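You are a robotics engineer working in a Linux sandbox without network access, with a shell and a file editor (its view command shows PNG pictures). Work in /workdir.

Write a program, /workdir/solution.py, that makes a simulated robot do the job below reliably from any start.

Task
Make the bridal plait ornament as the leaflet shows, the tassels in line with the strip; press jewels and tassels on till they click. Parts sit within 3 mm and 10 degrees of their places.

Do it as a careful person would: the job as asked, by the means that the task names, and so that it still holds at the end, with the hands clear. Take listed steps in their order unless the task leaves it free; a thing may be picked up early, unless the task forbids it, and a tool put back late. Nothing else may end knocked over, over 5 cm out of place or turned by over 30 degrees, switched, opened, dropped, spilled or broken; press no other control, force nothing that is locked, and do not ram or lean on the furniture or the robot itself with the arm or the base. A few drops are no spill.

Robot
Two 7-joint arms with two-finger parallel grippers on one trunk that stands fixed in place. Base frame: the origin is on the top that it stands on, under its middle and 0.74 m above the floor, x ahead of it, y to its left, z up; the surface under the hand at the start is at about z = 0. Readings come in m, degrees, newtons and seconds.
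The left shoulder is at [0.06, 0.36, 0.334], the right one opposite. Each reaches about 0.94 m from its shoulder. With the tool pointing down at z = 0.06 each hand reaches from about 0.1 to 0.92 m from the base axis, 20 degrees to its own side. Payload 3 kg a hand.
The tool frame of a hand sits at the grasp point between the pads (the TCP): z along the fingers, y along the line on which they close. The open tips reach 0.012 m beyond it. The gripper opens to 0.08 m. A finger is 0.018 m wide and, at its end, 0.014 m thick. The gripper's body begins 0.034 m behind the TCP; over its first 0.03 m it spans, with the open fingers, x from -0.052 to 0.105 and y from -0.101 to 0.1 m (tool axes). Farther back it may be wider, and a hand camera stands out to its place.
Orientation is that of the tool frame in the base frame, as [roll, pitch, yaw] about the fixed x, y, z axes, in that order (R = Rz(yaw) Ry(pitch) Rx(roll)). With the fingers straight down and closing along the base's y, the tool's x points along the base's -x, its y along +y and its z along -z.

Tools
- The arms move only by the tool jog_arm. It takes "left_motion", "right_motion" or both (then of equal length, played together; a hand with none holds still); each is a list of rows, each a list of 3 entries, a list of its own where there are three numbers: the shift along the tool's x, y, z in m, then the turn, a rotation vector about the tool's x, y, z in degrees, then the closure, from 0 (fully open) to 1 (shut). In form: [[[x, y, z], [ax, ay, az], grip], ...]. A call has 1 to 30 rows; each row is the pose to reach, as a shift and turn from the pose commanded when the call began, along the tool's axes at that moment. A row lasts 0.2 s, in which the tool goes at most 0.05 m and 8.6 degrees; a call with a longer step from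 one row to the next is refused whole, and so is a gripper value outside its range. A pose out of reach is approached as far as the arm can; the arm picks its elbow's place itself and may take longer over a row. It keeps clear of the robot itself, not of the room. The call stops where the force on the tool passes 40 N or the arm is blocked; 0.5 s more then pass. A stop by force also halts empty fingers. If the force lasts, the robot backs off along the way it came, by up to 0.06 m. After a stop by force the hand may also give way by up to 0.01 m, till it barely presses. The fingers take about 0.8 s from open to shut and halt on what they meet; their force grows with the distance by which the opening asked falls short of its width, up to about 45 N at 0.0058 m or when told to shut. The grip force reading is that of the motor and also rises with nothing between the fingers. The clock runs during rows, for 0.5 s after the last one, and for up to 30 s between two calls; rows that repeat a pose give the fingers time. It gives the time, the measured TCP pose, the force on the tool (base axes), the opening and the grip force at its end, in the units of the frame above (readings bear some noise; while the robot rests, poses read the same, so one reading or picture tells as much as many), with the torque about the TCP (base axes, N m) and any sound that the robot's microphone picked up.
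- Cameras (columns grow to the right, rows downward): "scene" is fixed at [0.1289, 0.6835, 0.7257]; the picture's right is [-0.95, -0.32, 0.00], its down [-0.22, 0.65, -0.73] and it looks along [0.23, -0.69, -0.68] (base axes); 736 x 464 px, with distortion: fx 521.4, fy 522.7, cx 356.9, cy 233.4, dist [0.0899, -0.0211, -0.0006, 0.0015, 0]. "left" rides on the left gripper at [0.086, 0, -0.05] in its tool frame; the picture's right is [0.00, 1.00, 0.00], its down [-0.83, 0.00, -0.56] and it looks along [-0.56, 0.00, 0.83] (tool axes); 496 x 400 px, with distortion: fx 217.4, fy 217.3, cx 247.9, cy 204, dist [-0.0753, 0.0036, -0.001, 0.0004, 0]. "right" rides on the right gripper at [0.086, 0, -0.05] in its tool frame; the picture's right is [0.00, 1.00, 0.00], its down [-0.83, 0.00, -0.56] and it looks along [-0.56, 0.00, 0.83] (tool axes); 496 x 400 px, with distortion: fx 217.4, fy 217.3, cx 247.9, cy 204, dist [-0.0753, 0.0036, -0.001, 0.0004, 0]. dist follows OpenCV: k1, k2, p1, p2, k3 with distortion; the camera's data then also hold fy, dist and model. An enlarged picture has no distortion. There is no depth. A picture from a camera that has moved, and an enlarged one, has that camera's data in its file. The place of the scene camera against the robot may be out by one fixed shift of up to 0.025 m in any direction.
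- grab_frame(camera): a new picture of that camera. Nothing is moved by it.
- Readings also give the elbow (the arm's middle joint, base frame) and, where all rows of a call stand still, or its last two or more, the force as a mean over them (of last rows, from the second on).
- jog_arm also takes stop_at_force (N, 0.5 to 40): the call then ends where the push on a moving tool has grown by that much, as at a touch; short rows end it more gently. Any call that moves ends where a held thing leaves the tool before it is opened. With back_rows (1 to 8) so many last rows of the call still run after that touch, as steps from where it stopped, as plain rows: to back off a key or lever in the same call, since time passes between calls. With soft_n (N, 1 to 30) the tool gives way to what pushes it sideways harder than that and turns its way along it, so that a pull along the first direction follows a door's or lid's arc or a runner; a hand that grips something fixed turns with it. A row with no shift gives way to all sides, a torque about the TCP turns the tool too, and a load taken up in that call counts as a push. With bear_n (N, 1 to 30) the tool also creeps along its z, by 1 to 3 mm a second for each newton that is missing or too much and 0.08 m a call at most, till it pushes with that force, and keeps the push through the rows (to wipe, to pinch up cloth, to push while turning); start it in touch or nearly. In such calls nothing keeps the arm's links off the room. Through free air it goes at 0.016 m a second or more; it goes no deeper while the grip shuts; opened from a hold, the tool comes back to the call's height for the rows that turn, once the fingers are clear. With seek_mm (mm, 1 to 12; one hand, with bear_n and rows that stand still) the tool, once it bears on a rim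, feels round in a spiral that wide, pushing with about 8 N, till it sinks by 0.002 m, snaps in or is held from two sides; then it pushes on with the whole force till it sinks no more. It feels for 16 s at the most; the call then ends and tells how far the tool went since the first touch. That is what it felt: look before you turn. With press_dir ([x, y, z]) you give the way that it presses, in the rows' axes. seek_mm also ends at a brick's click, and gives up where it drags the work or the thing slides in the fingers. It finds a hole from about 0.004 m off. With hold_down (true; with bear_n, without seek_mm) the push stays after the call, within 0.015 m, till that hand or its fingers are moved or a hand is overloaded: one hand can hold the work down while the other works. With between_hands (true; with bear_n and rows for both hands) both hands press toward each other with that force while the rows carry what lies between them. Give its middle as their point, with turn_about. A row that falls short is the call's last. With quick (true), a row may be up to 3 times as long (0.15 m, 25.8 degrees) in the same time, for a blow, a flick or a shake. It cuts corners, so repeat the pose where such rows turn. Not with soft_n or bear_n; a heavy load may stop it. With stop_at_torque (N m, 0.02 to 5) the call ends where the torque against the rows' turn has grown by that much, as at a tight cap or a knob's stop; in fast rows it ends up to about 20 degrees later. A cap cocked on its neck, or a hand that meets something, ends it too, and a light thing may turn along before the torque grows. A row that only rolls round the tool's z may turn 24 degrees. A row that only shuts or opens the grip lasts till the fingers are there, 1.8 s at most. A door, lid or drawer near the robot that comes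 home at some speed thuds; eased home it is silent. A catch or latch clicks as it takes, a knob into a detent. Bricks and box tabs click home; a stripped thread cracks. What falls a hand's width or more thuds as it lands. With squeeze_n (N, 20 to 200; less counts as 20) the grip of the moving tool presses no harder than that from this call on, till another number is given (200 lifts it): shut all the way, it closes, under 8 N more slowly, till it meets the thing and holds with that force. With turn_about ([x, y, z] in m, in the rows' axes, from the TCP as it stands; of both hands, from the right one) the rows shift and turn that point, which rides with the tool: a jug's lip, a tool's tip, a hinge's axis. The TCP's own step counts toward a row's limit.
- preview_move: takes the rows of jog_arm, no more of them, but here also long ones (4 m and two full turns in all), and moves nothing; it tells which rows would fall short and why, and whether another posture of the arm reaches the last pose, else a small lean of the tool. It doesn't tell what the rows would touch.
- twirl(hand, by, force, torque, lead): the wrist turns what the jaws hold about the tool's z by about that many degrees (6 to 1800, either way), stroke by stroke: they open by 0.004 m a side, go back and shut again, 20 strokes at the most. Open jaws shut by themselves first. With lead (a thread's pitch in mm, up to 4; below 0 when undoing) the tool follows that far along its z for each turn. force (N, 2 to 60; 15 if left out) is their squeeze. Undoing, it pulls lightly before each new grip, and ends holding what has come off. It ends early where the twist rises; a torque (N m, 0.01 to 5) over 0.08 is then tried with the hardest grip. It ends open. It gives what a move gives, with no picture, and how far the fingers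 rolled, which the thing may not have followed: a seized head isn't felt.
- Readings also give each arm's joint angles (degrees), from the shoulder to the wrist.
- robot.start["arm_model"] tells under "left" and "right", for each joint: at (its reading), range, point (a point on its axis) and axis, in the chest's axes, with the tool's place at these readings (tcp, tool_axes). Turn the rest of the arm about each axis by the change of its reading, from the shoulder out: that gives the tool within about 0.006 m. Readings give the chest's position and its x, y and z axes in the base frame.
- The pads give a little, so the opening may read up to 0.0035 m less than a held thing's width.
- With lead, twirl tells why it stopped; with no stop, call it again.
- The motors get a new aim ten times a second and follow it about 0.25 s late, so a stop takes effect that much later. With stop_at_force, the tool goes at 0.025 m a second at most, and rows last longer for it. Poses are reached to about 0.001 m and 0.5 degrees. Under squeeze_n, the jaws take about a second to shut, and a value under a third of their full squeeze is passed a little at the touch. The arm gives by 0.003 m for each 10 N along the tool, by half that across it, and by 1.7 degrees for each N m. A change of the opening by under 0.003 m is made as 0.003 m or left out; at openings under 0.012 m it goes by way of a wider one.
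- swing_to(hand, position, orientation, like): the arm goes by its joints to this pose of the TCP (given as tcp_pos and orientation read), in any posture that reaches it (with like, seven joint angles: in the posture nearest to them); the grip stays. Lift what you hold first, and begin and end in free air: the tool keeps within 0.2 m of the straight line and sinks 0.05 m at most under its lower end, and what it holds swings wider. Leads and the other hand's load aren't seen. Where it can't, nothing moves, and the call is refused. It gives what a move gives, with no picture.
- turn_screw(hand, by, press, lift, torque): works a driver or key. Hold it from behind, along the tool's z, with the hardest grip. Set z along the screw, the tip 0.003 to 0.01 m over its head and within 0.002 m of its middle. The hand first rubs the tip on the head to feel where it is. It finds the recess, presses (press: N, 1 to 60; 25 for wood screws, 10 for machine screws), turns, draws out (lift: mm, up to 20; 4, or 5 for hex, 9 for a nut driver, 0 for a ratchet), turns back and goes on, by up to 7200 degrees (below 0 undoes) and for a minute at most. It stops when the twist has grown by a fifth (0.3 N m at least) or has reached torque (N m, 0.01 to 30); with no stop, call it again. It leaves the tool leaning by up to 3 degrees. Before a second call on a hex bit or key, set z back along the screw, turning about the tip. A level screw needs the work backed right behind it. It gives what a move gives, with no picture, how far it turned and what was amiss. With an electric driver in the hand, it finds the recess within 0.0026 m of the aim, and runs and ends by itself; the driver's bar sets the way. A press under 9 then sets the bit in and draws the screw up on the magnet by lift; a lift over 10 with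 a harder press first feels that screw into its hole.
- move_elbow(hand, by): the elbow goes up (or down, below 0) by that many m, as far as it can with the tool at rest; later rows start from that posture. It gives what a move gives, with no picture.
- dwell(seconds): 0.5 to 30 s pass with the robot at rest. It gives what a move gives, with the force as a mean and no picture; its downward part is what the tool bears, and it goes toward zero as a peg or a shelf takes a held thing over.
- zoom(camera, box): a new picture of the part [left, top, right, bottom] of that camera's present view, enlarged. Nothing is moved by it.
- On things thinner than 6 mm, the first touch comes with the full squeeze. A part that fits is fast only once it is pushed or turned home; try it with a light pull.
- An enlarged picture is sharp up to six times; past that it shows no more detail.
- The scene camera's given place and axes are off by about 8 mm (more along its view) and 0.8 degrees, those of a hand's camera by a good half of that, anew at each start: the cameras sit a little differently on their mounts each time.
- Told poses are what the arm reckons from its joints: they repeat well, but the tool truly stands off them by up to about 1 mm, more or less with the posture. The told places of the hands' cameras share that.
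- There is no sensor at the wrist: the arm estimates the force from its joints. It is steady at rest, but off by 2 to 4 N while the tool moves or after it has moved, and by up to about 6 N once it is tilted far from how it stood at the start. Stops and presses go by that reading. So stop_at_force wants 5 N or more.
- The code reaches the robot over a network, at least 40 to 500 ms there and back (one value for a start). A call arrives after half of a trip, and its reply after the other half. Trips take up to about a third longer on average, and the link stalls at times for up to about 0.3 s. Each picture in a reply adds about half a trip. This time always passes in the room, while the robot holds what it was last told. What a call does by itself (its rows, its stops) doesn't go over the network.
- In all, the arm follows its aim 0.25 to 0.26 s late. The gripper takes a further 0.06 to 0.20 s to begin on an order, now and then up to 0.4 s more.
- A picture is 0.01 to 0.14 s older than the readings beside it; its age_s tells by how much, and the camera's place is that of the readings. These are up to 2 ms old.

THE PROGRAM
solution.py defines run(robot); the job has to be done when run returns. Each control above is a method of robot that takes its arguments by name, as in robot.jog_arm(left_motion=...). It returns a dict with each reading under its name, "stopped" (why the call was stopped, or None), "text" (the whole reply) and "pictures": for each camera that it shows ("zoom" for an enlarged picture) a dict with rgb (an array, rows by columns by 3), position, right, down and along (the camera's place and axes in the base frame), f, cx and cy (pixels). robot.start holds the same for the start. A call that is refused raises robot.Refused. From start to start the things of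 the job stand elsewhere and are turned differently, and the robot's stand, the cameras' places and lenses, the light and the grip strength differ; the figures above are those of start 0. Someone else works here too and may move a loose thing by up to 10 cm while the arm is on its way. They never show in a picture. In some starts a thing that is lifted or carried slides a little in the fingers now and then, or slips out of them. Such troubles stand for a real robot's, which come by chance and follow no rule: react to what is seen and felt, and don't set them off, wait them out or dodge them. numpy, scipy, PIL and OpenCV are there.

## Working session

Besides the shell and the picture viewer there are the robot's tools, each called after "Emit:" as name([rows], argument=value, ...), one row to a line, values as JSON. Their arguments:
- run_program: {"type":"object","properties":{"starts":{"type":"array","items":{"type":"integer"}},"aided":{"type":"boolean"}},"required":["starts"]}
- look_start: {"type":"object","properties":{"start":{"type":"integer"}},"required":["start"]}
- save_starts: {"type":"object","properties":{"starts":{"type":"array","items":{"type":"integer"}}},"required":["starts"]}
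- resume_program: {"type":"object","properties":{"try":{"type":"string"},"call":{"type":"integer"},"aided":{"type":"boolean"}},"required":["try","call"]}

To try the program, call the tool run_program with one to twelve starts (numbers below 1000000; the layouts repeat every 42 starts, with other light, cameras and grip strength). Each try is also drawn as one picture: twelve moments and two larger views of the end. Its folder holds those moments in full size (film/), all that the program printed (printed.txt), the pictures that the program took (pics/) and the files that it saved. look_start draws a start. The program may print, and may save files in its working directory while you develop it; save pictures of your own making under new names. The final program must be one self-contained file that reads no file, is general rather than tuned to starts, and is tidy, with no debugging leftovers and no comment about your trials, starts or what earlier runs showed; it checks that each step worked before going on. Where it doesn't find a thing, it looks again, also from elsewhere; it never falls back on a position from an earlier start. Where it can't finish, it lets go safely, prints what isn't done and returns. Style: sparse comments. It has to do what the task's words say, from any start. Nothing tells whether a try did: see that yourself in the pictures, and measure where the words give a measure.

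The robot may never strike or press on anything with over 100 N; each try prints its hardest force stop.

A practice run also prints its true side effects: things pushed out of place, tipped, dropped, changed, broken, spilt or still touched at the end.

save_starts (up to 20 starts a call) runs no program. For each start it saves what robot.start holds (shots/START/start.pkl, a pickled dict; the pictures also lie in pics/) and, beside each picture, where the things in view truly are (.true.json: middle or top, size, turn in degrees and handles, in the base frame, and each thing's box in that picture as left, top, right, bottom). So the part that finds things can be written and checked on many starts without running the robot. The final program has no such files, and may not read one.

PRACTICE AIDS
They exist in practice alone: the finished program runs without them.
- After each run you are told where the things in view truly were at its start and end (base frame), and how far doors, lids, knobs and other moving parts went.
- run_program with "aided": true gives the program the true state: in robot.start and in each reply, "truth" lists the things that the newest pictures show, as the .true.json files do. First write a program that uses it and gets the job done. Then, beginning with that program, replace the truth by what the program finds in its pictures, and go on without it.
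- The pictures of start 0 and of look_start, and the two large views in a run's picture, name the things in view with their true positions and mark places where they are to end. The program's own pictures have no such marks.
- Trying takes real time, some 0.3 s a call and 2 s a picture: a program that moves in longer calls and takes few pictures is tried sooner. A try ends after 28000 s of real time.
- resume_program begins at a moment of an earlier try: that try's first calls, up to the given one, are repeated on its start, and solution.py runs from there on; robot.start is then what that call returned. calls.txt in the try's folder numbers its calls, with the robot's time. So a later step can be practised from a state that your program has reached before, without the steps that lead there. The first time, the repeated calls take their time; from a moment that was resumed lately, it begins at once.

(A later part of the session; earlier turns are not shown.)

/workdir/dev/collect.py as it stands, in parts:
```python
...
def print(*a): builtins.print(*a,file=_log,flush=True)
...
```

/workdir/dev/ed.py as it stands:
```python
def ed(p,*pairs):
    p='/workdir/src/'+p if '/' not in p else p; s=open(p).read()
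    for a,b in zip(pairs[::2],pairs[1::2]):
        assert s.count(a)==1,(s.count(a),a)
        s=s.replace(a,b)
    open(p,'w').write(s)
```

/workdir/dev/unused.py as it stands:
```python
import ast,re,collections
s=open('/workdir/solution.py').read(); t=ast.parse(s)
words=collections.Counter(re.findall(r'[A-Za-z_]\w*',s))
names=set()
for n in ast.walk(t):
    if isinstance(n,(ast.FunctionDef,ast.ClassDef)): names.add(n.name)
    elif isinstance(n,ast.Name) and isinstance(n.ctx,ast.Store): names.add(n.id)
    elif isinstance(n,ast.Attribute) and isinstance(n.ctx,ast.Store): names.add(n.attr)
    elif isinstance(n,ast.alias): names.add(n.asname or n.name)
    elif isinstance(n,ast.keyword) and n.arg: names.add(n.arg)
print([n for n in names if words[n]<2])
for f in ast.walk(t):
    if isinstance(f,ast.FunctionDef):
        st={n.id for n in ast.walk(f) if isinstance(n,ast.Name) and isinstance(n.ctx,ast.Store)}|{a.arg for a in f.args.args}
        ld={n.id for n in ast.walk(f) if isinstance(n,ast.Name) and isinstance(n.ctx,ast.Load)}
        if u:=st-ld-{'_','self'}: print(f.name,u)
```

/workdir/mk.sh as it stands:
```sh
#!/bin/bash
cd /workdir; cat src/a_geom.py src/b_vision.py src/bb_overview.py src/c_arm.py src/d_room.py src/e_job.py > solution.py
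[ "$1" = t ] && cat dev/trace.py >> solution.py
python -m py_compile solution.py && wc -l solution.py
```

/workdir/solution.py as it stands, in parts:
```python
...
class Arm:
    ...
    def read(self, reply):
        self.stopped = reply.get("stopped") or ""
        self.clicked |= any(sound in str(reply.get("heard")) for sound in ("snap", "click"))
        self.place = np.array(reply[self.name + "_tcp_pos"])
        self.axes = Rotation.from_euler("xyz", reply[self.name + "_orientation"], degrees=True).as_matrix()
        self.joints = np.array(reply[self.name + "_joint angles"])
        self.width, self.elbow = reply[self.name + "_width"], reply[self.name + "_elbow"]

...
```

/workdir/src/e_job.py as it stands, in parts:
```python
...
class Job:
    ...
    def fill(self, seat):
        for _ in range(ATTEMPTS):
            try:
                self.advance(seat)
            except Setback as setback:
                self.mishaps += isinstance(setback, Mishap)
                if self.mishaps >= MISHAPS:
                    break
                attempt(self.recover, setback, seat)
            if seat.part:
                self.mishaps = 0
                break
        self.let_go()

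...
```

```bash
cd /workdir && ./mk.sh t && awk 'length>120 {print FILENAME": "FNR}' src/*.py
```

```text
1782 solution.py
```

Emit:
run_program(starts=[2104,2105,2106,2107,2108,2109], aided=true)

```text
start 2104: the program ran to its end; ended at 599 s after 486 calls; force stops 0; side effects: none; picture: runs/063_start2104/film.png
truly, at the start (base frame, m): large bud wreath middle [0.448, -0.013, 0.028], turned -90.0 degrees; large bud wreath middle [0.448, 0.242, 0.028], turned -59.0 degrees; medium bud wreath middle [0.448, -0.183, 0.028], turned -28.0 degrees; medium bud wreath middle [0.448, 0.157, 0.028], turned 3.0 degrees; small bud wreath middle [0.448, -0.098, 0.028], turned 34.0 degrees; small bud wreath middle [0.448, 0.072, 0.028], turned 65.0 degrees; jewel middle [0.211, -0.083, 0.007], turned -38.0 degrees; jewel middle [0.386, 0.175, 0.019], turned 68.0 degrees; jewel middle [0.251, -0.117, 0.019], turned -160.0 degrees; jewel middle [0.434, -0.245, 0.019], turned 99.0 degrees; jewel middle [0.186, 0.002, 0.007], turned -77.0 degrees; jewel middle [0.194, -0.157, 0.007], turned -61.0 degrees; tassel middle [0.167, 0.222, 0.01], turned 27.0 degrees; tassel middle [0.296, 0.173, 0.022], turned -147.0 degrees; tassel middle [0.161, 0.115, 0.01], turned -155.0 degrees; plait ornament leaflet middle [0.623, -0.042, 0.133], turned -91.0 degrees
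truly, at the end (base frame, m): large bud wreath middle [0.351, -0.246, 0.025], turned -137.0 degrees; large bud wreath middle [0.351, -0.183, 0.025], turned -104.0 degrees; medium bud wreath middle [0.352, -0.123, 0.025], turned 1.0 degrees; medium bud wreath middle [0.353, -0.068, 0.025], turned -13.0 degrees; small bud wreath middle [0.353, -0.018, 0.025], turned 63.0 degrees; small bud wreath middle [0.354, 0.028, 0.025], turned 33.0 degrees; jewel middle [0.352, -0.123, 0.038], turned 36.0 degrees; jewel middle [0.353, 0.029, 0.038], turned 51.0 degrees; jewel middle [0.353, -0.017, 0.038], turned -143.0 degrees; jewel middle [0.352, -0.182, 0.038], turned 117.0 degrees; jewel middle [0.351, -0.246, 0.038], turned -62.0 degrees; jewel middle [0.353, -0.068, 0.038], turned -17.0 degrees; tassel middle [0.38, 0.098, 0.031], turned -90.0 degrees; tassel middle [0.354, 0.128, 0.031], turned -89.0 degrees; tassel middle [0.329, 0.098, 0.031], turned -92.0 degrees
The ornament is complete.

start 2105: the program ran to its end; ended at 600 s after 502 calls; force stops 0; side effects: none; picture: runs/063_start2105/film.png
truly, at the start (base frame, m): large bud wreath middle [0.448, 0.087, 0.028], turned -90.0 degrees; large bud wreath middle [0.448, 0.342, 0.028], turned -59.0 degrees; medium bud wreath middle [0.448, -0.083, 0.028], turned -28.0 degrees; medium bud wreath middle [0.448, 0.257, 0.028], turned 3.0 degrees; small bud wreath middle [0.448, 0.002, 0.028], turned 34.0 degrees; small bud wreath middle [0.448, 0.172, 0.028], turned 65.0 degrees; jewel middle [0.252, 0.128, 0.019], turned 0.0 degrees; jewel middle [0.162, -0.039, 0.007], turned -122.0 degrees; jewel middle [0.179, -0.141, 0.007], turned -142.0 degrees; jewel middle [0.21, -0.276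, 0.007], turned -105.0 degrees; jewel middle [0.204, -0.074, 0.007], turned -141.0 degrees; jewel middle [0.234, 0.169, 0.019], turned -30.0 degrees; tassel middle [0.294, 0.292, 0.022], turned -94.0 degrees; tassel middle [0.181, 0.057, 0.01], turned -117.0 degrees; tassel middle [0.373, 0.36, 0.022], turned 70.0 degrees; plait ornament leaflet middle [0.61, 0.074, 0.133], turned -90.0 degrees
truly, at the end (base frame, m): large bud wreath middle [0.352, -0.147, 0.025], turned -134.0 degrees; large bud wreath middle [0.352, -0.083, 0.025], turned -118.0 degrees; medium bud wreath middle [0.353, -0.023, 0.025], turned 18.0 degrees; medium bud wreath middle [0.353, 0.032, 0.025], turned 48.0 degrees; small bud wreath middle [0.353, 0.083, 0.025], turned 77.0 degrees; small bud wreath middle [0.353, 0.128, 0.025], turned 110.0 degrees; jewel middle [0.353, 0.083, 0.038], turned -15.0 degrees; jewel middle [0.353, 0.032, 0.038], turned -77.0 degrees; jewel middle [0.353, -0.146, 0.038], turned -127.0 degrees; jewel middle [0.353, -0.082, 0.038], turned -75.0 degrees; jewel middle [0.353, -0.023, 0.038], turned -81.0 degrees; jewel middle [0.353, 0.129, 0.038], turned -44.0 degrees; tassel middle [0.352, 0.228, 0.031], turned -89.0 degrees; tassel middle [0.327, 0.198, 0.031], turned -91.0 degrees; tassel middle [0.378, 0.198, 0.031], turned -89.0 degrees
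The ornament is complete.

start 2106: the program ran to its end; ended at 1051 s after 743 calls; force stops 0; side effects: none; picture: runs/063_start2106/film.png
truly, at the start (base frame, m): large bud wreath middle [0.398, 0.037, 0.028], turned -90.0 degrees; large bud wreath middle [0.398, 0.292, 0.028], turned -59.0 degrees; medium bud wreath middle [0.398, -0.133, 0.028], turned -28.0 degrees; medium bud wreath middle [0.398, 0.207, 0.028], turned 3.0 degrees; small bud wreath middle [0.398, -0.048, 0.028], turned 34.0 degrees; small bud wreath middle [0.398, 0.122, 0.028], turned 65.0 degrees; jewel middle [0.14, -0.138, 0.007], turned -60.0 degrees; jewel middle [0.18, 0.062, 0.019], turned -109.0 degrees; jewel middle [0.134, -0.091, 0.007], turned 23.0 degrees; jewel middle [0.14, -0.222, 0.007], turned 146.0 degrees; jewel middle [0.116, 0.171, 0.007], turned 11.0 degrees; jewel middle [0.212, -0.343, 0.007], turned 114.0 degrees; tassel middle [0.252, 0.314, 0.022], turned 75.0 degrees; tassel middle [0.131, 0.127, 0.01], turned -141.0 degrees; tassel middle [0.32, 0.253, 0.022], turned -90.0 degrees; plait ornament leaflet middle [0.562, 0.041, 0.133], turned -89.0 degrees
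truly, at the end (base frame, m): large bud wreath middle [0.303, -0.195, 0.025], turned -134.0 degrees; large bud wreath middle [0.303, -0.131, 0.025], turned -103.0 degrees; medium bud wreath middle [0.303, -0.071, 0.025], turned 18.0 degrees; medium bud wreath middle [0.302, -0.016, 0.025], turned 47.0 degrees; small bud wreath middle [0.302, 0.034, 0.025], turned 80.0 degrees; small bud wreath middle [0.302, 0.08, 0.025], turned 110.0 degrees; jewel middle [0.303, -0.071, 0.038], turned -30.0 degrees; jewel middle [0.302, 0.08, 0.038], turned -124.0 degrees; jewel middle [0.303, 0.034, 0.038], turned 23.0 degrees; jewel middle [0.303, -0.016, 0.038], turned -179.0 degrees; jewel middle [0.304, -0.195, 0.038], turned 86.0 degrees; jewel middle [0.303, -0.131, 0.038], turned -150.0 degrees; tassel middle [0.329, 0.15, 0.031], turned -92.0 degrees; tassel middle [0.276, 0.15, 0.031], turned -90.0 degrees; tassel middle [0.302, 0.18, 0.031], turned -91.0 degrees
The ornament is complete.

start 2107: the program ran to its end; ended at 855 s after 560 calls; force stops 0; side effects: none; picture: runs/063_start2107/film.png
truly, at the start (base frame, m): large bud wreath middle [0.448, 0.087, 0.028], turned -90.0 degrees; large bud wreath middle [0.448, 0.342, 0.028], turned -59.0 degrees; medium bud wreath middle [0.448, -0.083, 0.028], turned -28.0 degrees; medium bud wreath middle [0.448, 0.257, 0.028], turned 3.0 degrees; small bud wreath middle [0.448, 0.002, 0.028], turned 34.0 degrees; small bud wreath middle [0.448, 0.172, 0.028], turned 65.0 degrees; jewel middle [0.188, -0.262, 0.007], turned 0.0 degrees; jewel middle [0.186, 0.268, 0.007], turned -173.0 degrees; jewel middle [0.188, 0.091, 0.007], turned 5.0 degrees; jewel middle [0.193, 0.003, 0.007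], turned -45.0 degrees; jewel middle [0.188, -0.083, 0.007], turned -86.0 degrees; jewel middle [0.186, -0.194, 0.007], turned -118.0 degrees; tassel middle [0.197, 0.202, 0.017], turned 179.0 degrees; tassel middle [0.31, 0.357, 0.022], turned -139.0 degrees; tassel middle [0.339, 0.301, 0.022], turned -5.0 degrees; plait ornament leaflet middle [0.616, 0.077, 0.133], turned -94.0 degrees
truly, at the end (base frame, m): large bud wreath middle [0.352, -0.147, 0.025], turned -120.0 degrees; large bud wreath middle [0.352, -0.083, 0.025], turned -119.0 degrees; medium bud wreath middle [0.352, -0.024, 0.025], turned 17.0 degrees; medium bud wreath middle [0.351, 0.031, 0.025], turned 33.0 degrees; small bud wreath middle [0.351, 0.081, 0.025], turned 79.0 degrees; small bud wreath middle [0.351, 0.128, 0.025], turned 34.0 degrees; jewel middle [0.352, -0.147, 0.038], turned 28.0 degrees; jewel middle [0.352, 0.031, 0.038], turned 165.0 degrees; jewel middle [0.351, 0.082, 0.038], turned -10.0 degrees; jewel middle [0.351, 0.128, 0.038], turned 0.0 degrees; jewel middle [0.352, -0.024, 0.038], turned -56.0 degrees; jewel middle [0.352, -0.083, 0.038], turned 17.0 degrees; tassel middle [0.325, 0.197, 0.031], turned -90.0 degrees; tassel middle [0.377, 0.197, 0.031], turned -90.0 degrees; tassel middle [0.351, 0.227, 0.031], turned -90.0 degrees
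The ornament is complete.

start 2108: the program ran to its end; ended at 701 s after 498 calls; force stops 0; side effects: none; picture: runs/063_start2108/film.png
truly, at the start (base frame, m): large bud wreath middle [0.448, -0.013, 0.028], turned -90.0 degrees; large bud wreath middle [0.448, 0.242, 0.028], turned -59.0 degrees; medium bud wreath middle [0.448, -0.183, 0.028], turned -28.0 degrees; medium bud wreath middle [0.448, 0.157, 0.028], turned 3.0 degrees; small bud wreath middle [0.448, -0.098, 0.028], turned 34.0 degrees; small bud wreath middle [0.448, 0.072, 0.028], turned 65.0 degrees; jewel middle [0.19, -0.108, 0.007], turned -120.0 degrees; jewel middle [0.246, -0.082, 0.019], turned -125.0 degrees; jewel middle [0.25, 0.037, 0.019], turned 131.0 degrees; jewel middle [0.205, -0.223, 0.007], turned -4.0 degrees; jewel middle [0.176, 0.081, 0.007], turned 68.0 degrees; jewel middle [0.427, -0.293, 0.019], turned 152.0 degrees; tassel middle [0.258, 0.249, 0.022], turned 150.0 degrees; tassel middle [0.231, 0.162, 0.022], turned 41.0 degrees; tassel middle [0.234, -0.018, 0.022], turned -178.0 degrees; plait ornament leaflet middle [0.629, -0.014, 0.133], turned -90.0 degrees
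truly, at the end (base frame, m): large bud wreath middle [0.352, -0.246, 0.025], turned -122.0 degrees; large bud wreath middle [0.353, -0.182, 0.025], turned -103.0 degrees; medium bud wreath middle [0.352, -0.123, 0.025], turned 2.0 degrees; medium bud wreath middle [0.353, -0.068, 0.025], turned 18.0 degrees; small bud wreath middle [0.353, -0.017, 0.025], turned 64.0 degrees; small bud wreath middle [0.353, 0.029, 0.025], turned 20.0 degrees; jewel middle [0.353, -0.123, 0.038], turned -90.0 degrees; jewel middle [0.353, 0.029, 0.038], turned -109.0 degrees; jewel middle [0.353, -0.017, 0.038], turned 145.0 degrees; jewel middle [0.353, -0.068, 0.038], turned -79.0 degrees; jewel middle [0.352, -0.246, 0.038], turned 45.0 degrees; jewel middle [0.353, -0.182, 0.038], turned 152.0 degrees; tassel middle [0.379, 0.098, 0.031], turned -90.0 degrees; tassel middle [0.353, 0.128, 0.031], turned -89.0 degrees; tassel middle [0.328, 0.099, 0.031], turned -91.0 degrees
The ornament is complete.

start 2109: the program ran to its end; ended at 731 s after 553 calls; force stops 0; side effects: none; picture: runs/063_start2109/film.png
truly, at the start (base frame, m): large bud wreath middle [0.448, 0.087, 0.028], turned -90.0 degrees; large bud wreath middle [0.448, 0.342, 0.028], turned -59.0 degrees; medium bud wreath middle [0.448, -0.083, 0.028], turned -28.0 degrees; medium bud wreath middle [0.448, 0.257, 0.028], turned 3.0 degrees; small bud wreath middle [0.448, 0.002, 0.028], turned 34.0 degrees; small bud wreath middle [0.448, 0.172, 0.028], turned 65.0 degrees; jewel middle [0.205, -0.13, 0.01], turned 85.0 degrees; jewel middle [0.202, 0.08, 0.007], turned -164.0 degrees; jewel middle [0.243, -0.243, 0.019], turned 27.0 degrees; jewel middle [0.165, -0.229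, 0.007], turned -174.0 degrees; jewel middle [0.271, 0.188, 0.019], turned -75.0 degrees; jewel middle [0.246, 0.126, 0.019], turned 176.0 degrees; tassel middle [0.217, 0.25, 0.017], turned -38.0 degrees; tassel middle [0.162, -0.028, 0.01], turned -98.0 degrees; tassel middle [0.267, 0.343, 0.022], turned 88.0 degrees; plait ornament leaflet middle [0.602, 0.053, 0.133], turned -92.0 degrees
truly, at the end (base frame, m): large bud wreath middle [0.352, -0.147, 0.025], turned -134.0 degrees; large bud wreath middle [0.353, -0.083, 0.025], turned -120.0 degrees; medium bud wreath middle [0.353, -0.024, 0.025], turned 32.0 degrees; medium bud wreath middle [0.353, 0.031, 0.025], turned -12.0 degrees; small bud wreath middle [0.354, 0.082, 0.025], turned 92.0 degrees; small bud wreath middle [0.354, 0.128, 0.025], turned 110.0 degrees; jewel middle [0.352, -0.147, 0.038], turned -1.0 degrees; jewel middle [0.353, 0.032, 0.038], turned 120.0 degrees; jewel middle [0.353, -0.023, 0.038], turned 42.0 degrees; jewel middle [0.353, -0.083, 0.038], turned -140.0 degrees; jewel middle [0.353, 0.082, 0.038], turned -114.0 degrees; jewel middle [0.353, 0.128, 0.038], turned 161.0 degrees; tassel middle [0.354, 0.228, 0.031], turned -90.0 degrees; tassel middle [0.379, 0.198, 0.031], turned -89.0 degrees; tassel middle [0.329, 0.198, 0.031], turned -92.0 degrees
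The ornament is complete.
```

```bash
cd /workdir && python dev/sum.py 063 400; python - <<'E'
exec(open('dev/ed.py').read())
ed('src/e_job.py','''            except Setback as setback:
                self.mishaps +=''','''            except Setback as setback:
                print(f"Setback at the {seat.name}: {setback}")
                self.mishaps +=''')
E
sed -i 's/Setback at the {seat.name}/Setback at {seat.name}/' src/e_job.py
./mk.sh && awk 'length>120 {print FILENAME": "FNR}' solution.py; python dev/unused.py; grep -nE "open\(|pickle|truth|import os|imwrite|sleep" solution.py; grep -n "#" solution.py | grep -v -- "-----"; python -m pyflakes solution.py 2>&1 | head; rm -rf bak/src8; cp -r src bak/src8; md5sum solution.py
```

```text
##### 063_start2104 486  599 END 9 real 583 cpu 41 MB 521 []
  tassel 2 | 404:relay(w68.5 t0>0)
  tassel 3 | 445:relay(w68.5 t-15>-15)
##### 063_start2105 502  600 END 14 real 562 cpu 37 MB 521 []
  green jewel 5 | stops=4
  tassel 3 | 462:relay(w20 t0>0)
##### 063_start2106 743 1051 END 52 real 928 cpu 82 MB 522 []
  green jewel 5 | 373:relay(w20 t-33>52); 389:relay(w20 t-15>52)
  tassel 2 | 480:relay(w20 t-25>-25); 496:relay(w68.5 t-25>58); 515:relay(w68.5 t-25>58); 545:relay(w68.5 t52>-33); 547:Obstructed the fingers met something; 560:relay(w68.5 t52>-25); 562:Obstructed the fingers met something; 578:relay(w68.5 t-33>58); 626:relay(w68.5 t-33>58); stops=6
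  tassel 3 | 704:relay(w68.5 t0>0)
##### 063_start2107 560  854 END 11 real 768 cpu 51 MB 521 []
  green jewel 3 | stops=4
  green jewel 5 | 369:relay(w20 t-33>52); 385:relay(w20 t-15>52)
  tassel 2 | 473:LOC[-1.4, -0.2, 0.8] 166/11; 504:relay(w20 t0>15)
##### 063_start2108 498  700 END 8 real 659 cpu 42 MB 520 []
  red jewel 6 | 372:Obstructed no click; stops=4; fits=2
  tassel 3 | 462:relay(w20 t0>0)
##### 063_start2109 553  731 END 17 real 690 cpu 43 MB 519 []
  red jewel 6 | 396:relay(w20 t-15>52)
  tassel 1 | 445:relay(w13.5 t0>-15)
  tassel 2 | 488:relay(w68.5 t0>0)
1711 solution.py
['stop_at_force', 'dtype', 'reverse', 'initial', 'f_scale', 'flags', 'loss', 'fx', 'fy', 'borderMode', 'interpolation']
411:# The leaflet's pattern, from the tassel end: the stud's place along the strip (mm), wreath, its colour, jewel.
893:# The points of the hand that the robot keeps away from an arm's base.
1242:    # -- moving
1292:    # -- looking
1458:    # -- taking and placing
1615:    # -- the order of work
python3.13: No module named pyflakes
cb022b4531853d141fb979588d418834  solution.py
```

Emit:
run_program(starts=[3000,3001,3002,3003,3004,3005])

```text
start 3000: the program ran to its end; ended at 876 s after 690 calls; force stops 0; side effects: none; picture: runs/064_start3000/film.png
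truly, at the start (base frame, m): large bud wreath middle [0.448, 0.087, 0.028], turned -90.0 degrees; large bud wreath middle [0.448, 0.342, 0.028], turned -59.0 degrees; medium bud wreath middle [0.448, -0.083, 0.028], turned -28.0 degrees; medium bud wreath middle [0.448, 0.257, 0.028], turned 3.0 degrees; small bud wreath middle [0.448, 0.002, 0.028], turned 34.0 degrees; small bud wreath middle [0.448, 0.172, 0.028], turned 65.0 degrees; jewel middle [0.419, -0.193, 0.019], turned -48.0 degrees; jewel middle [0.384, 0.444, 0.007], turned -166.0 degrees; jewel middle [0.168, -0.202, 0.007], turned 161.0 degrees; jewel middle [0.204, -0.186, 0.011], turned 89.0 degrees; jewel middle [0.176, 0.174, 0.007], turned 47.0 degrees; jewel middle [0.166, -0.062, 0.007], turned 20.0 degrees; tassel middle [0.246, 0.381, 0.022], turned 89.0 degrees; tassel middle [0.232, 0.219, 0.022], turned 61.0 degrees; tassel middle [0.327, 0.31, 0.022], turned 7.0 degrees; silk kerchief middle [0.362, 0.559, 0.026], its own corners [[0.254, 0.54, 0.064], [0.275, 0.655, 0.0], [0.502, 0.521, 0.001], [0.413, 0.435, 0.036]], 27% lying open
truly, at the end (base frame, m): large bud wreath middle [0.353, -0.15, 0.025], turned -134.0 degrees; large bud wreath middle [0.353, -0.086, 0.025], turned -118.0 degrees; medium bud wreath middle [0.353, -0.026, 0.025], turned 18.0 degrees; medium bud wreath middle [0.353, 0.029, 0.025], turned 48.0 degrees; small bud wreath middle [0.352, 0.08, 0.025], turned 94.0 degrees; small bud wreath middle [0.351, 0.126, 0.025], turned 110.0 degrees; jewel middle [0.353, -0.026, 0.038], turned -47.0 degrees; jewel middle [0.353, -0.086, 0.038], turned 77.0 degrees; jewel middle [0.354, -0.15, 0.038], turned 178.0 degrees; jewel middle [0.353, 0.029, 0.038], turned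 116.0 degrees; jewel middle [0.352, 0.079, 0.038], turned 48.0 degrees; jewel middle [0.352, 0.125, 0.038], turned 51.0 degrees; tassel middle [0.377, 0.195, 0.031], turned -89.0 degrees; tassel middle [0.326, 0.195, 0.031], turned -91.0 degrees; tassel middle [0.351, 0.225, 0.031], turned -90.0 degrees
Setback at green jewel on stud 5: the grip on the jewel failed
Setback at green jewel on stud 5: no way to take the jewel
Setback at green jewel on stud 5: no way to take the jewel
The ornament is complete.

start 3001: the program ran to its end; ended at 692 s after 546 calls; force stops 0; side effects: none; picture: runs/064_start3001/film.png
truly, at the start (base frame, m): large bud wreath middle [0.448, -0.013, 0.028], turned -90.0 degrees; large bud wreath middle [0.448, 0.242, 0.028], turned -59.0 degrees; medium bud wreath middle [0.448, -0.183, 0.028], turned -28.0 degrees; medium bud wreath middle [0.448, 0.157, 0.028], turned 3.0 degrees; small bud wreath middle [0.448, -0.098, 0.028], turned 34.0 degrees; small bud wreath middle [0.448, 0.072, 0.028], turned 65.0 degrees; jewel middle [0.254, 0.079, 0.019], turned -41.0 degrees; jewel middle [0.204, -0.304, 0.007], turned 71.0 degrees; jewel middle [0.329, -0.374, 0.007], turned -36.0 degrees; jewel middle [0.401, -0.322, 0.019], turned -168.0 degrees; jewel middle [0.205, -0.214, 0.007], turned 14.0 degrees; jewel middle [0.466, -0.253, 0.019], turned -156.0 degrees; tassel middle [0.274, 0.265, 0.022], turned 159.0 degrees; tassel middle [0.18, 0.226, 0.01], turned 62.0 degrees; tassel middle [0.198, -0.004, 0.017], turned -23.0 degrees; plait ornament leaflet middle [0.618, -0.01, 0.133], turned -92.0 degrees
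truly, at the end (base frame, m): large bud wreath middle [0.353, -0.246, 0.025], turned -149.0 degrees; large bud wreath middle [0.352, -0.182, 0.025], turned -102.0 degrees; medium bud wreath middle [0.352, -0.122, 0.025], turned 2.0 degrees; medium bud wreath middle [0.351, -0.067, 0.025], turned 48.0 degrees; small bud wreath middle [0.351, -0.016, 0.025], turned 79.0 degrees; small bud wreath middle [0.35, 0.029, 0.025], turned 34.0 degrees; jewel middle [0.351, -0.016, 0.038], turned -55.0 degrees; jewel middle [0.352, -0.181, 0.038], turned 137.0 degrees; jewel middle [0.353, -0.245, 0.038], turned -38.0 degrees; jewel middle [0.351, -0.067, 0.038], turned -123.0 degrees; jewel middle [0.352, -0.122, 0.038], turned 90.0 degrees; jewel middle [0.35, 0.03, 0.038], turned -169.0 degrees; tassel middle [0.349, 0.129, 0.031], turned -89.0 degrees; tassel middle [0.376, 0.099, 0.031], turned -91.0 degrees; tassel middle [0.324, 0.099, 0.031], turned -90.0 degrees
Setback at tassel 1: the tassel is not where it was
Setback at tassel 3: stopped in row 10 (right hand): the held thing left the tool; the commanded pose is now the measured one
The ornament is complete.

start 3002: the program ran to its end; ended at 751 s after 559 calls; force stops 0; side effects: none; picture: runs/064_start3002/film.png
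truly, at the start (base frame, m): large bud wreath middle [0.448, -0.013, 0.028], turned -90.0 degrees; large bud wreath middle [0.448, 0.242, 0.028], turned -59.0 degrees; medium bud wreath middle [0.448, -0.183, 0.028], turned -28.0 degrees; medium bud wreath middle [0.448, 0.157, 0.028], turned 3.0 degrees; small bud wreath middle [0.448, -0.098, 0.028], turned 34.0 degrees; small bud wreath middle [0.448, 0.072, 0.028], turned 65.0 degrees; jewel middle [0.206, -0.343, 0.01], turned -97.0 degrees; jewel middle [0.384, 0.163, 0.019], turned -137.0 degrees; jewel middle [0.172, -0.124, 0.007], turned 89.0 degrees; jewel middle [0.178, 0.026, 0.007], turned 143.0 degrees; jewel middle [0.259, -0.393, 0.007], turned -72.0 degrees; jewel middle [0.198, -0.216, 0.007], turned 6.0 degrees; tassel middle [0.214, 0.24, 0.02], turned -154.0 degrees; tassel middle [0.325, 0.16, 0.022], turned 120.0 degrees; tassel middle [0.27, 0.045, 0.022], turned -68.0 degrees; plait ornament leaflet middle [0.61, -0.001, 0.133], turned -89.0 degrees
truly, at the end (base frame, m): large bud wreath middle [0.354, -0.246, 0.025], turned -148.0 degrees; large bud wreath middle [0.354, -0.182, 0.025], turned -103.0 degrees; medium bud wreath middle [0.353, -0.122, 0.025], turned 19.0 degrees; medium bud wreath middle [0.353, -0.068, 0.025], turned 48.0 degrees; small bud wreath middle [0.353, -0.017, 0.025], turned 80.0 degrees; small bud wreath middle [0.352, 0.029, 0.025], turned 110.0 degrees; jewel middle [0.353, -0.122, 0.038], turned -59.0 degrees; jewel middle [0.353, 0.029, 0.038], turned -152.0 degrees; jewel middle [0.353, -0.017, 0.038], turned 105.0 degrees; jewel middle [0.353, -0.067, 0.038], turned 158.0 degrees; jewel middle [0.353, -0.246, 0.038], turned 47.0 degrees; jewel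 middle [0.353, -0.182, 0.038], turned 52.0 degrees; tassel middle [0.378, 0.099, 0.031], turned -90.0 degrees; tassel middle [0.352, 0.129, 0.031], turned -89.0 degrees; tassel middle [0.326, 0.099, 0.031], turned -90.0 degrees
The ornament is complete.

start 3003: the program ran to its end; ended at 831 s after 521 calls; force stops 0; side effects: none; picture: runs/064_start3003/film.png
truly, at the start (base frame, m): large bud wreath middle [0.448, -0.013, 0.028], turned -90.0 degrees; large bud wreath middle [0.448, 0.242, 0.028], turned -59.0 degrees; medium bud wreath middle [0.448, -0.183, 0.028], turned -28.0 degrees; medium bud wreath middle [0.448, 0.157, 0.028], turned 3.0 degrees; small bud wreath middle [0.448, -0.098, 0.028], turned 34.0 degrees; small bud wreath middle [0.448, 0.072, 0.028], turned 65.0 degrees; jewel middle [0.254, -0.377, 0.007], turned 157.0 degrees; jewel middle [0.16, -0.11, 0.007], turned -98.0 degrees; jewel middle [0.201, -0.133, 0.007], turned -10.0 degrees; jewel middle [0.317, -0.339, 0.019], turned 66.0 degrees; jewel middle [0.184, 0.093, 0.007], turned -81.0 degrees; jewel middle [0.264, 0.106, 0.019], turned 37.0 degrees; tassel middle [0.214, 0.262, 0.017], turned 64.0 degrees; tassel middle [0.319, 0.178, 0.022], turned -8.0 degrees; tassel middle [0.359, 0.278, 0.022], turned -12.0 degrees; plait ornament leaflet middle [0.626, -0.037, 0.133], turned -90.0 degrees
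truly, at the end (base frame, m): large bud wreath middle [0.351, -0.244, 0.025], turned -134.0 degrees; large bud wreath middle [0.352, -0.181, 0.025], turned -104.0 degrees; medium bud wreath middle [0.352, -0.122, 0.025], turned 2.0 degrees; medium bud wreath middle [0.352, -0.067, 0.025], turned -12.0 degrees; small bud wreath middle [0.352, -0.016, 0.025], turned 64.0 degrees; small bud wreath middle [0.352, 0.03, 0.025], turned 32.0 degrees; jewel middle [0.352, -0.121, 0.038], turned 149.0 degrees; jewel middle [0.353, -0.066, 0.038], turned -66.0 degrees; jewel middle [0.353, -0.016, 0.038], turned 51.0 degrees; jewel middle [0.352, -0.181, 0.038], turned 90.0 degrees; jewel middle [0.352, -0.245, 0.038], turned -105.0 degrees; jewel middle [0.353, 0.03, 0.038], turned 22.0 degrees; tassel middle [0.378, 0.099, 0.031], turned -88.0 degrees; tassel middle [0.353, 0.13, 0.031], turned -89.0 degrees; tassel middle [0.327, 0.1, 0.031], turned -89.0 degrees
Setback at red jewel on stud 6: no click
The ornament is complete.

start 3004: the program ran to its end; ended at 757 s after 525 calls; force stops 0; side effects: none; picture: runs/064_start3004/film.png
truly, at the start (base frame, m): large bud wreath middle [0.448, -0.113, 0.028], turned -90.0 degrees; large bud wreath middle [0.448, 0.142, 0.028], turned -59.0 degrees; medium bud wreath middle [0.448, -0.283, 0.028], turned -28.0 degrees; medium bud wreath middle [0.448, 0.057, 0.028], turned 3.0 degrees; small bud wreath middle [0.448, -0.198, 0.028], turned 34.0 degrees; small bud wreath middle [0.448, -0.028, 0.028], turned 65.0 degrees; jewel middle [0.166, -0.218, 0.007], turned -15.0 degrees; jewel middle [0.202, -0.28, 0.007], turned -5.0 degrees; jewel middle [0.182, -0.414, 0.007], turned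 162.0 degrees; jewel middle [0.258, -0.135, 0.019], turned 128.0 degrees; jewel middle [0.371, 0.121, 0.019], turned 73.0 degrees; jewel middle [0.203, -0.118, 0.007], turned 67.0 degrees; tassel middle [0.307, 0.144, 0.022], turned 64.0 degrees; tassel middle [0.163, 0.072, 0.01], turned -96.0 degrees; tassel middle [0.536, 0.162, 0.01], turned 142.0 degrees; plait strip middle [0.353, -0.19, 0.025], turned -90.0 degrees
truly, at the end (base frame, m): large bud wreath middle [0.353, -0.341, 0.025], turned -120.0 degrees; large bud wreath middle [0.353, -0.277, 0.025], turned -120.0 degrees; medium bud wreath middle [0.353, -0.218, 0.025], turned -73.0 degrees; medium bud wreath middle [0.354, -0.163, 0.025], turned -27.0 degrees; small bud wreath middle [0.354, -0.112, 0.025], turned 79.0 degrees; small bud wreath middle [0.354, -0.066, 0.025], turned 108.0 degrees; jewel middle [0.354, -0.112, 0.038], turned 15.0 degrees; jewel middle [0.353, -0.277, 0.038], turned 56.0 degrees; jewel middle [0.353, -0.218, 0.038], turned -134.0 degrees; jewel middle [0.354, -0.066, 0.038], turned -173.0 degrees; jewel middle [0.353, -0.341, 0.038], turned -14.0 degrees; jewel middle [0.353, -0.163, 0.038], turned 143.0 degrees; tassel middle [0.354, 0.033, 0.031], turned -90.0 degrees; tassel middle [0.328, 0.004, 0.031], turned -91.0 degrees; tassel middle [0.38, 0.003, 0.031], turned -90.0 degrees
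Setback at tassel 3: the tassel has shifted in the fingers
The ornament is complete.

start 3005: the program ran to its end; ended at 695 s after 550 calls; force stops 0; side effects: none; picture: runs/064_start3005/film.png
truly, at the start (base frame, m): large bud wreath middle [0.448, -0.063, 0.028], turned -90.0 degrees; large bud wreath middle [0.448, 0.192, 0.028], turned -59.0 degrees; medium bud wreath middle [0.448, -0.233, 0.028], turned -28.0 degrees; medium bud wreath middle [0.448, 0.107, 0.028], turned 3.0 degrees; small bud wreath middle [0.448, -0.148, 0.028], turned 34.0 degrees; small bud wreath middle [0.448, 0.022, 0.028], turned 65.0 degrees; jewel middle [0.25, -0.126, 0.019], turned 61.0 degrees; jewel middle [0.168, -0.348, 0.007], turned 108.0 degrees; jewel middle [0.29, -0.178, 0.019], turned 76.0 degrees; jewel middle [0.43, -0.363, 0.019], turned -59.0 degrees; jewel middle [0.189, -0.125, 0.007], turned 36.0 degrees; jewel middle [0.182, -0.061, 0.007], turned 143.0 degrees; tassel middle [0.188, 0.045, 0.01], turned 25.0 degrees; tassel middle [0.342, 0.119, 0.022], turned 165.0 degrees; plait ornament leaflet middle [0.614, -0.103, 0.133], turned -86.0 degrees; plait strip middle [0.353, -0.14, 0.025], turned -90.0 degrees
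truly, at the end (base frame, m): large bud wreath middle [0.354, -0.297, 0.025], turned -176.0 degrees; large bud wreath middle [0.353, -0.233, 0.025], turned -103.0 degrees; medium bud wreath middle [0.353, -0.173, 0.025], turned -72.0 degrees; medium bud wreath middle [0.353, -0.119, 0.025], turned -13.0 degrees; small bud wreath middle [0.352, -0.067, 0.025], turned 65.0 degrees; small bud wreath middle [0.352, -0.021, 0.025], turned 112.0 degrees; jewel middle [0.352, -0.068, 0.038], turned 77.0 degrees; jewel middle [0.353, -0.233, 0.038], turned -151.0 degrees; jewel middle [0.353, -0.173, 0.038], turned 76.0 degrees; jewel middle [0.353, -0.118, 0.038], turned -59.0 degrees; jewel middle [0.354, -0.297, 0.038], turned 37.0 degrees; jewel middle [0.352, -0.022, 0.038], turned 173.0 degrees; tassel middle [0.378, 0.048, 0.031], turned -90.0 degrees; tassel middle [0.325, 0.048, 0.031], turned -89.0 degrees; tassel middle [0.351, 0.078, 0.031], turned -89.0 degrees
Setback at green jewel on stud 5: the fingers met something
Setback at tassel 1: the tassel has shifted in the fingers
The ornament is complete.
```

Emit:
run_program(starts=[3006,3007,3008,3009,3010,3011])

```text
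start 3006: the program ran to its end; ended at 676 s after 555 calls; force stops 0; side effects: none; picture: runs/065_start3006/film.png
truly, at the start (base frame, m): large bud wreath middle [0.448, 0.037, 0.028], turned -90.0 degrees; large bud wreath middle [0.448, 0.292, 0.028], turned -59.0 degrees; medium bud wreath middle [0.448, -0.133, 0.028], turned -28.0 degrees; medium bud wreath middle [0.448, 0.207, 0.028], turned 3.0 degrees; small bud wreath middle [0.448, -0.048, 0.028], turned 34.0 degrees; small bud wreath middle [0.448, 0.122, 0.028], turned 65.0 degrees; jewel middle [0.236, -0.156, 0.019], turned -77.0 degrees; jewel middle [0.254, -0.235, 0.019], turned -26.0 degrees; jewel middle [0.427, -0.205, 0.019], turned -44.0 degrees; jewel middle [0.235, 0.01, 0.019], turned -147.0 degrees; jewel middle [0.371, -0.287, 0.019], turned -4.0 degrees; jewel middle [0.175, -0.216, 0.007], turned 78.0 degrees; tassel middle [0.175, 0.175, 0.01], turned -136.0 degrees; tassel middle [0.193, 0.048, 0.016], turned 1.0 degrees; tassel middle [0.211, 0.267, 0.01], turned -86.0 degrees; plait ornament leaflet middle [0.617, 0.016, 0.133], turned -93.0 degrees
truly, at the end (base frame, m): large bud wreath middle [0.354, -0.198, 0.025], turned -120.0 degrees; large bud wreath middle [0.353, -0.134, 0.025], turned -73.0 degrees; medium bud wreath middle [0.353, -0.075, 0.025], turned 17.0 degrees; medium bud wreath middle [0.353, -0.02, 0.025], turned -13.0 degrees; small bud wreath middle [0.353, 0.031, 0.025], turned 79.0 degrees; small bud wreath middle [0.353, 0.077, 0.025], turned 28.0 degrees; jewel middle [0.353, 0.031, 0.038], turned -62.0 degrees; jewel middle [0.353, -0.02, 0.038], turned -12.0 degrees; jewel middle [0.353, -0.075, 0.038], turned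 -44.0 degrees; jewel middle [0.353, 0.077, 0.038], turned -132.0 degrees; jewel middle [0.353, -0.198, 0.038], turned -4.0 degrees; jewel middle [0.353, -0.134, 0.038], turned 92.0 degrees; tassel middle [0.352, 0.176, 0.031], turned -88.0 degrees; tassel middle [0.327, 0.146, 0.031], turned -91.0 degrees; tassel middle [0.378, 0.147, 0.031], turned -89.0 degrees
Setback at tassel 3: stopped in row 5 (right hand): the held thing left the tool; the commanded pose is now the measured one
Setback at tassel 3: stopped in row 8 (right hand): the held thing left the tool; the commanded pose is now the measured one
The ornament is complete.

start 3007: the program ran to its end; ended at 711 s after 523 calls; force stops 0; side effects: none; picture: runs/065_start3007/film.png
truly, at the start (base frame, m): large bud wreath middle [0.448, -0.113, 0.028], turned -90.0 degrees; large bud wreath middle [0.448, 0.142, 0.028], turned -59.0 degrees; medium bud wreath middle [0.448, -0.283, 0.028], turned -28.0 degrees; medium bud wreath middle [0.448, 0.057, 0.028], turned 3.0 degrees; small bud wreath middle [0.448, -0.198, 0.028], turned 34.0 degrees; small bud wreath middle [0.448, -0.028, 0.028], turned 65.0 degrees; jewel middle [0.286, -0.186, 0.019], turned 24.0 degrees; jewel middle [0.193, 0.119, 0.007], turned 27.0 degrees; jewel middle [0.201, -0.094, 0.007], turned 3.0 degrees; jewel middle [0.16, -0.167, 0.01], turned -114.0 degrees; jewel middle [0.276, -0.326, 0.019], turned -7.0 degrees; jewel middle [0.212, -0.3, 0.012], turned 130.0 degrees; tassel middle [0.294, 0.159, 0.022], turned -37.0 degrees; tassel middle [0.154, -0.189, 0.01], turned -174.0 degrees; tassel middle [0.164, -0.001, 0.01], turned -15.0 degrees; plait ornament leaflet middle [0.628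, -0.127, 0.133], turned -90.0 degrees
truly, at the end (base frame, m): large bud wreath middle [0.353, -0.346, 0.025], turned -180.0 degrees; large bud wreath middle [0.353, -0.282, 0.025], turned -119.0 degrees; medium bud wreath middle [0.353, -0.223, 0.025], turned -58.0 degrees; medium bud wreath middle [0.353, -0.168, 0.025], turned -26.0 degrees; small bud wreath middle [0.353, -0.118, 0.025], turned 64.0 degrees; small bud wreath middle [0.353, -0.072, 0.025], turned 34.0 degrees; jewel middle [0.353, -0.118, 0.038], turned 39.0 degrees; jewel middle [0.353, -0.072, 0.038], turned -18.0 degrees; jewel middle [0.353, -0.347, 0.038], turned -57.0 degrees; jewel middle [0.353, -0.283, 0.038], turned 90.0 degrees; jewel middle [0.353, -0.223, 0.038], turned 7.0 degrees; jewel middle [0.353, -0.168, 0.038], turned -148.0 degrees; tassel middle [0.352, 0.028, 0.031], turned -90.0 degrees; tassel middle [0.377, -0.002, 0.031], turned -87.0 degrees; tassel middle [0.327, -0.002, 0.031], turned -91.0 degrees
Setback at green jewel on stud 5: no way to take the jewel
The ornament is complete.

start 3008: the program crashed; ended at 579 s after 483 calls; force stops 0; side effects: none; picture: runs/065_start3008/film.png
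truly, at the start (base frame, m): large bud wreath middle [0.448, -0.013, 0.028], turned -90.0 degrees; large bud wreath middle [0.448, 0.242, 0.028], turned -59.0 degrees; medium bud wreath middle [0.448, -0.183, 0.028], turned -28.0 degrees; medium bud wreath middle [0.448, 0.157, 0.028], turned 3.0 degrees; small bud wreath middle [0.448, -0.098, 0.028], turned 34.0 degrees; small bud wreath middle [0.448, 0.072, 0.028], turned 65.0 degrees; jewel middle [0.418, -0.277, 0.019], turned 145.0 degrees; jewel middle [0.186, -0.129, 0.007], turned 72.0 degrees; jewel middle [0.209, -0.082, 0.007], turned -70.0 degrees; jewel middle [0.465, -0.264, 0.019], turned -102.0 degrees; jewel middle [0.182, 0.188, 0.007], turned 94.0 degrees; jewel middle [0.207, -0.249, 0.01], turned 91.0 degrees; tassel middle [0.168, 0.255, 0.01], turned 109.0 degrees; tassel middle [0.276, 0.258, 0.022], turned -92.0 degrees; tassel middle [0.236, 0.108, 0.022], turned -99.0 degrees; plait ornament leaflet middle [0.63, -0.056, 0.133], turned -90.0 degrees
truly, at the end (base frame, m): tassel middle [0.108, 0.227, 0.01], turned 124.0 degrees; silk kerchief middle [0.363, 0.459, 0.026], its own corners [[0.255, 0.44, 0.064], [0.275, 0.555, 0.0], [0.503, 0.421, 0.001], [0.413, 0.335, 0.036]], 27% lying open; plait board middle [0.353, -0.028, 0.013], turned -90.0 degrees
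Setback at tassel 3: the tassel is not where it was
Traceback (most recent call last):
  File "solution.py", line 1674, in fill
    self.advance(seat)
    ~~~~~~~~~~~~^^^^^^
  File "solution.py", line 1632, in advance
    plan = self.decide(part, seat)
  File "solution.py", line 1465, in decide
    glances = self.inspect(part, plan.entry if plan else (part.middle, self.arm.axes))
  File "solution.py", line 1414, in inspect
    self.locate(part, glances, part.kind.rests)
    ~~~~~~~~~~~^^^^^^^^^^^^^^^^^^^^^^^^^^^^^^^^
  File "solution.py", line 1434, in locate
    raise Lost(f"the {part.kind.name} is not where it was")
<run_path>.Lost: the tassel is not where it was

During handling of the above exception, another exception occurred:

Traceback (most recent call last):
  File "solution.py", line 1711, in run
    Job(robot).run()
    ~~~~~~~~~~~~~~^^
  File "solution.py", line 1696, in run
    self.fill(seat)
    ~~~~~~~~~^^^^^^
  File "solution.py", line 1680, in fill
    attempt(self.recover, setback, seat)
    ~~~~~~~^^^^^^^^^^^^^^^^^^^^^^^^^^^^^
  File "solution.py", line 1704, in attempt
    step(*arguments)
    ~~~~^^^^^^^^^^^^
  File "solution.py", line 1659, in recover
    room.phantoms += [part] * (part.score < 0.8)
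                     ~~~~~~~^~~~~~~~~~~~~~~~~~~~
TypeError: can't multiply sequence by non-int of type 'numpy.bool'

start 3009: the program ran to its end; ended at 735 s after 478 calls; force stops 0; side effects: none; picture: runs/065_start3009/film.png
truly, at the start (base frame, m): large bud wreath middle [0.448, -0.113, 0.028], turned -90.0 degrees; large bud wreath middle [0.448, 0.142, 0.028], turned -59.0 degrees; medium bud wreath middle [0.448, -0.283, 0.028], turned -28.0 degrees; medium bud wreath middle [0.448, 0.057, 0.028], turned 3.0 degrees; small bud wreath middle [0.448, -0.198, 0.028], turned 34.0 degrees; small bud wreath middle [0.448, -0.028, 0.028], turned 65.0 degrees; jewel middle [0.429, -0.359, 0.019], turned -140.0 degrees; jewel middle [0.376, 0.11, 0.019], turned -77.0 degrees; jewel middle [0.176, -0.415, 0.007], turned 140.0 degrees; jewel middle [0.178, -0.184, 0.007], turned -63.0 degrees; jewel middle [0.246, -0.074, 0.019], turned 15.0 degrees; jewel middle [0.256, -0.214, 0.019], turned -152.0 degrees; tassel middle [0.253, 0.189, 0.022], turned -23.0 degrees; tassel middle [0.323, 0.152, 0.022], turned -100.0 degrees; tassel middle [0.171, 0.103, 0.01], turned -103.0 degrees; plait ornament leaflet middle [0.621, -0.13, 0.133], turned -87.0 degrees
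truly, at the end (base frame, m): large bud wreath middle [0.352, -0.35, 0.025], turned 165.0 degrees; large bud wreath middle [0.352, -0.286, 0.025], turned -119.0 degrees; medium bud wreath middle [0.353, -0.226, 0.025], turned -59.0 degrees; medium bud wreath middle [0.353, -0.171, 0.025], turned -27.0 degrees; small bud wreath middle [0.354, -0.121, 0.025], turned 64.0 degrees; small bud wreath middle [0.354, -0.075, 0.025], turned 94.0 degrees; jewel middle [0.354, -0.12, 0.038], turned -140.0 degrees; jewel middle [0.353, -0.285, 0.038], turned -107.0 degrees; jewel middle [0.353, -0.226, 0.038], turned -66.0 degrees; jewel middle [0.353, -0.171, 0.038], turned -48.0 degrees; jewel middle [0.352, -0.349, 0.038], turned -75.0 degrees; jewel middle [0.354, -0.074, 0.038], turned -31.0 degrees; tassel middle [0.38, -0.005, 0.031], turned -89.0 degrees; tassel middle [0.354, 0.025, 0.031], turned -89.0 degrees; tassel middle [0.328, -0.005, 0.031], turned -90.0 degrees
The ornament is complete.

start 3010: the program ran to its end; ended at 661 s after 515 calls; force stops 0; side effects: none; picture: runs/065_start3010/film.png
truly, at the start (base frame, m): large bud wreath middle [0.448, 0.087, 0.028], turned -90.0 degrees; large bud wreath middle [0.448, 0.342, 0.028], turned -59.0 degrees; medium bud wreath middle [0.448, -0.083, 0.028], turned -28.0 degrees; medium bud wreath middle [0.448, 0.257, 0.028], turned 3.0 degrees; small bud wreath middle [0.448, 0.002, 0.028], turned 34.0 degrees; small bud wreath middle [0.448, 0.172, 0.028], turned 65.0 degrees; jewel middle [0.198, -0.045, 0.007], turned 10.0 degrees; jewel middle [0.338, 0.282, 0.019], turned 144.0 degrees; jewel middle [0.245, -0.026, 0.019], turned -72.0 degrees; jewel middle [0.178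, -0.207, 0.007], turned -73.0 degrees; jewel middle [0.236, 0.326, 0.019], turned -170.0 degrees; jewel middle [0.184, 0.081, 0.007], turned -165.0 degrees; tassel middle [0.531, 0.367, 0.01], turned -124.0 degrees; tassel middle [0.239, 0.134, 0.022], turned -168.0 degrees; tassel middle [0.198, 0.218, 0.01], turned -75.0 degrees; plait ornament leaflet middle [0.623, 0.058, 0.133], turned -93.0 degrees
truly, at the end (base frame, m): large bud wreath middle [0.352, -0.149, 0.025], turned -121.0 degrees; large bud wreath middle [0.352, -0.086, 0.025], turned -119.0 degrees; medium bud wreath middle [0.352, -0.026, 0.025], turned 17.0 degrees; medium bud wreath middle [0.352, 0.029, 0.025], turned 18.0 degrees; small bud wreath middle [0.352, 0.079, 0.025], turned 79.0 degrees; small bud wreath middle [0.352, 0.125, 0.025], turned -41.0 degrees; jewel middle [0.352, -0.026, 0.038], turned 70.0 degrees; jewel middle [0.352, 0.125, 0.038], turned 129.0 degrees; jewel middle [0.352, 0.079, 0.038], turned -72.0 degrees; jewel middle [0.352, -0.086, 0.038], turned -43.0 degrees; jewel middle [0.352, -0.15, 0.038], turned 130.0 degrees; jewel middle [0.352, 0.029, 0.038], turned 180.0 degrees; tassel middle [0.378, 0.195, 0.031], turned -90.0 degrees; tassel middle [0.352, 0.225, 0.031], turned -89.0 degrees; tassel middle [0.326, 0.195, 0.031], turned -90.0 degrees
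The ornament is complete.

start 3011: the program ran to its end; ended at 733 s after 588 calls; force stops 0; side effects: none; picture: runs/065_start3011/film.png
truly, at the start (base frame, m): large bud wreath middle [0.448, -0.013, 0.028], turned -90.0 degrees; large bud wreath middle [0.448, 0.242, 0.028], turned -59.0 degrees; medium bud wreath middle [0.448, -0.183, 0.028], turned -28.0 degrees; medium bud wreath middle [0.448, 0.157, 0.028], turned 3.0 degrees; small bud wreath middle [0.448, -0.098, 0.028], turned 34.0 degrees; small bud wreath middle [0.448, 0.072, 0.028], turned 65.0 degrees; jewel middle [0.181, -0.016, 0.007], turned -63.0 degrees; jewel middle [0.308, 0.161, 0.019], turned 36.0 degrees; jewel middle [0.212, -0.361, 0.012], turned -6.0 degrees; jewel middle [0.206, -0.311, 0.01], turned -85.0 degrees; jewel middle [0.204, -0.245, 0.007], turned 31.0 degrees; jewel middle [0.224, 0.027, 0.019], turned 2.0 degrees; tassel middle [0.244, 0.276, 0.022], turned -124.0 degrees; tassel middle [0.339, 0.267, 0.022], turned 61.0 degrees; tassel middle [0.193, 0.123, 0.01], turned -58.0 degrees; plait ornament leaflet middle [0.616, -0.013, 0.133], turned -93.0 degrees
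truly, at the end (base frame, m): large bud wreath middle [0.354, -0.25, 0.025], turned -149.0 degrees; large bud wreath middle [0.353, -0.185, 0.025], turned -103.0 degrees; medium bud wreath middle [0.353, -0.127, 0.025], turned 1.0 degrees; medium bud wreath middle [0.353, -0.072, 0.025], turned 34.0 degrees; small bud wreath middle [0.353, -0.021, 0.025], turned 79.0 degrees; small bud wreath middle [0.354, 0.025, 0.025], turned 33.0 degrees; jewel middle [0.354, -0.021, 0.038], turned -78.0 degrees; jewel middle [0.354, -0.071, 0.038], turned 21.0 degrees; jewel middle [0.354, -0.25, 0.038], turned 45.0 degrees; jewel middle [0.354, -0.186, 0.038], turned 105.0 degrees; jewel middle [0.354, -0.126, 0.038], turned -44.0 degrees; jewel middle [0.354, 0.025, 0.038], turned -13.0 degrees; tassel middle [0.38, 0.095, 0.031], turned -91.0 degrees; tassel middle [0.326, 0.095, 0.031], turned -88.0 degrees; tassel middle [0.354, 0.125, 0.031], turned -90.0 degrees
Setback at tassel 1: no click
The ornament is complete.
```

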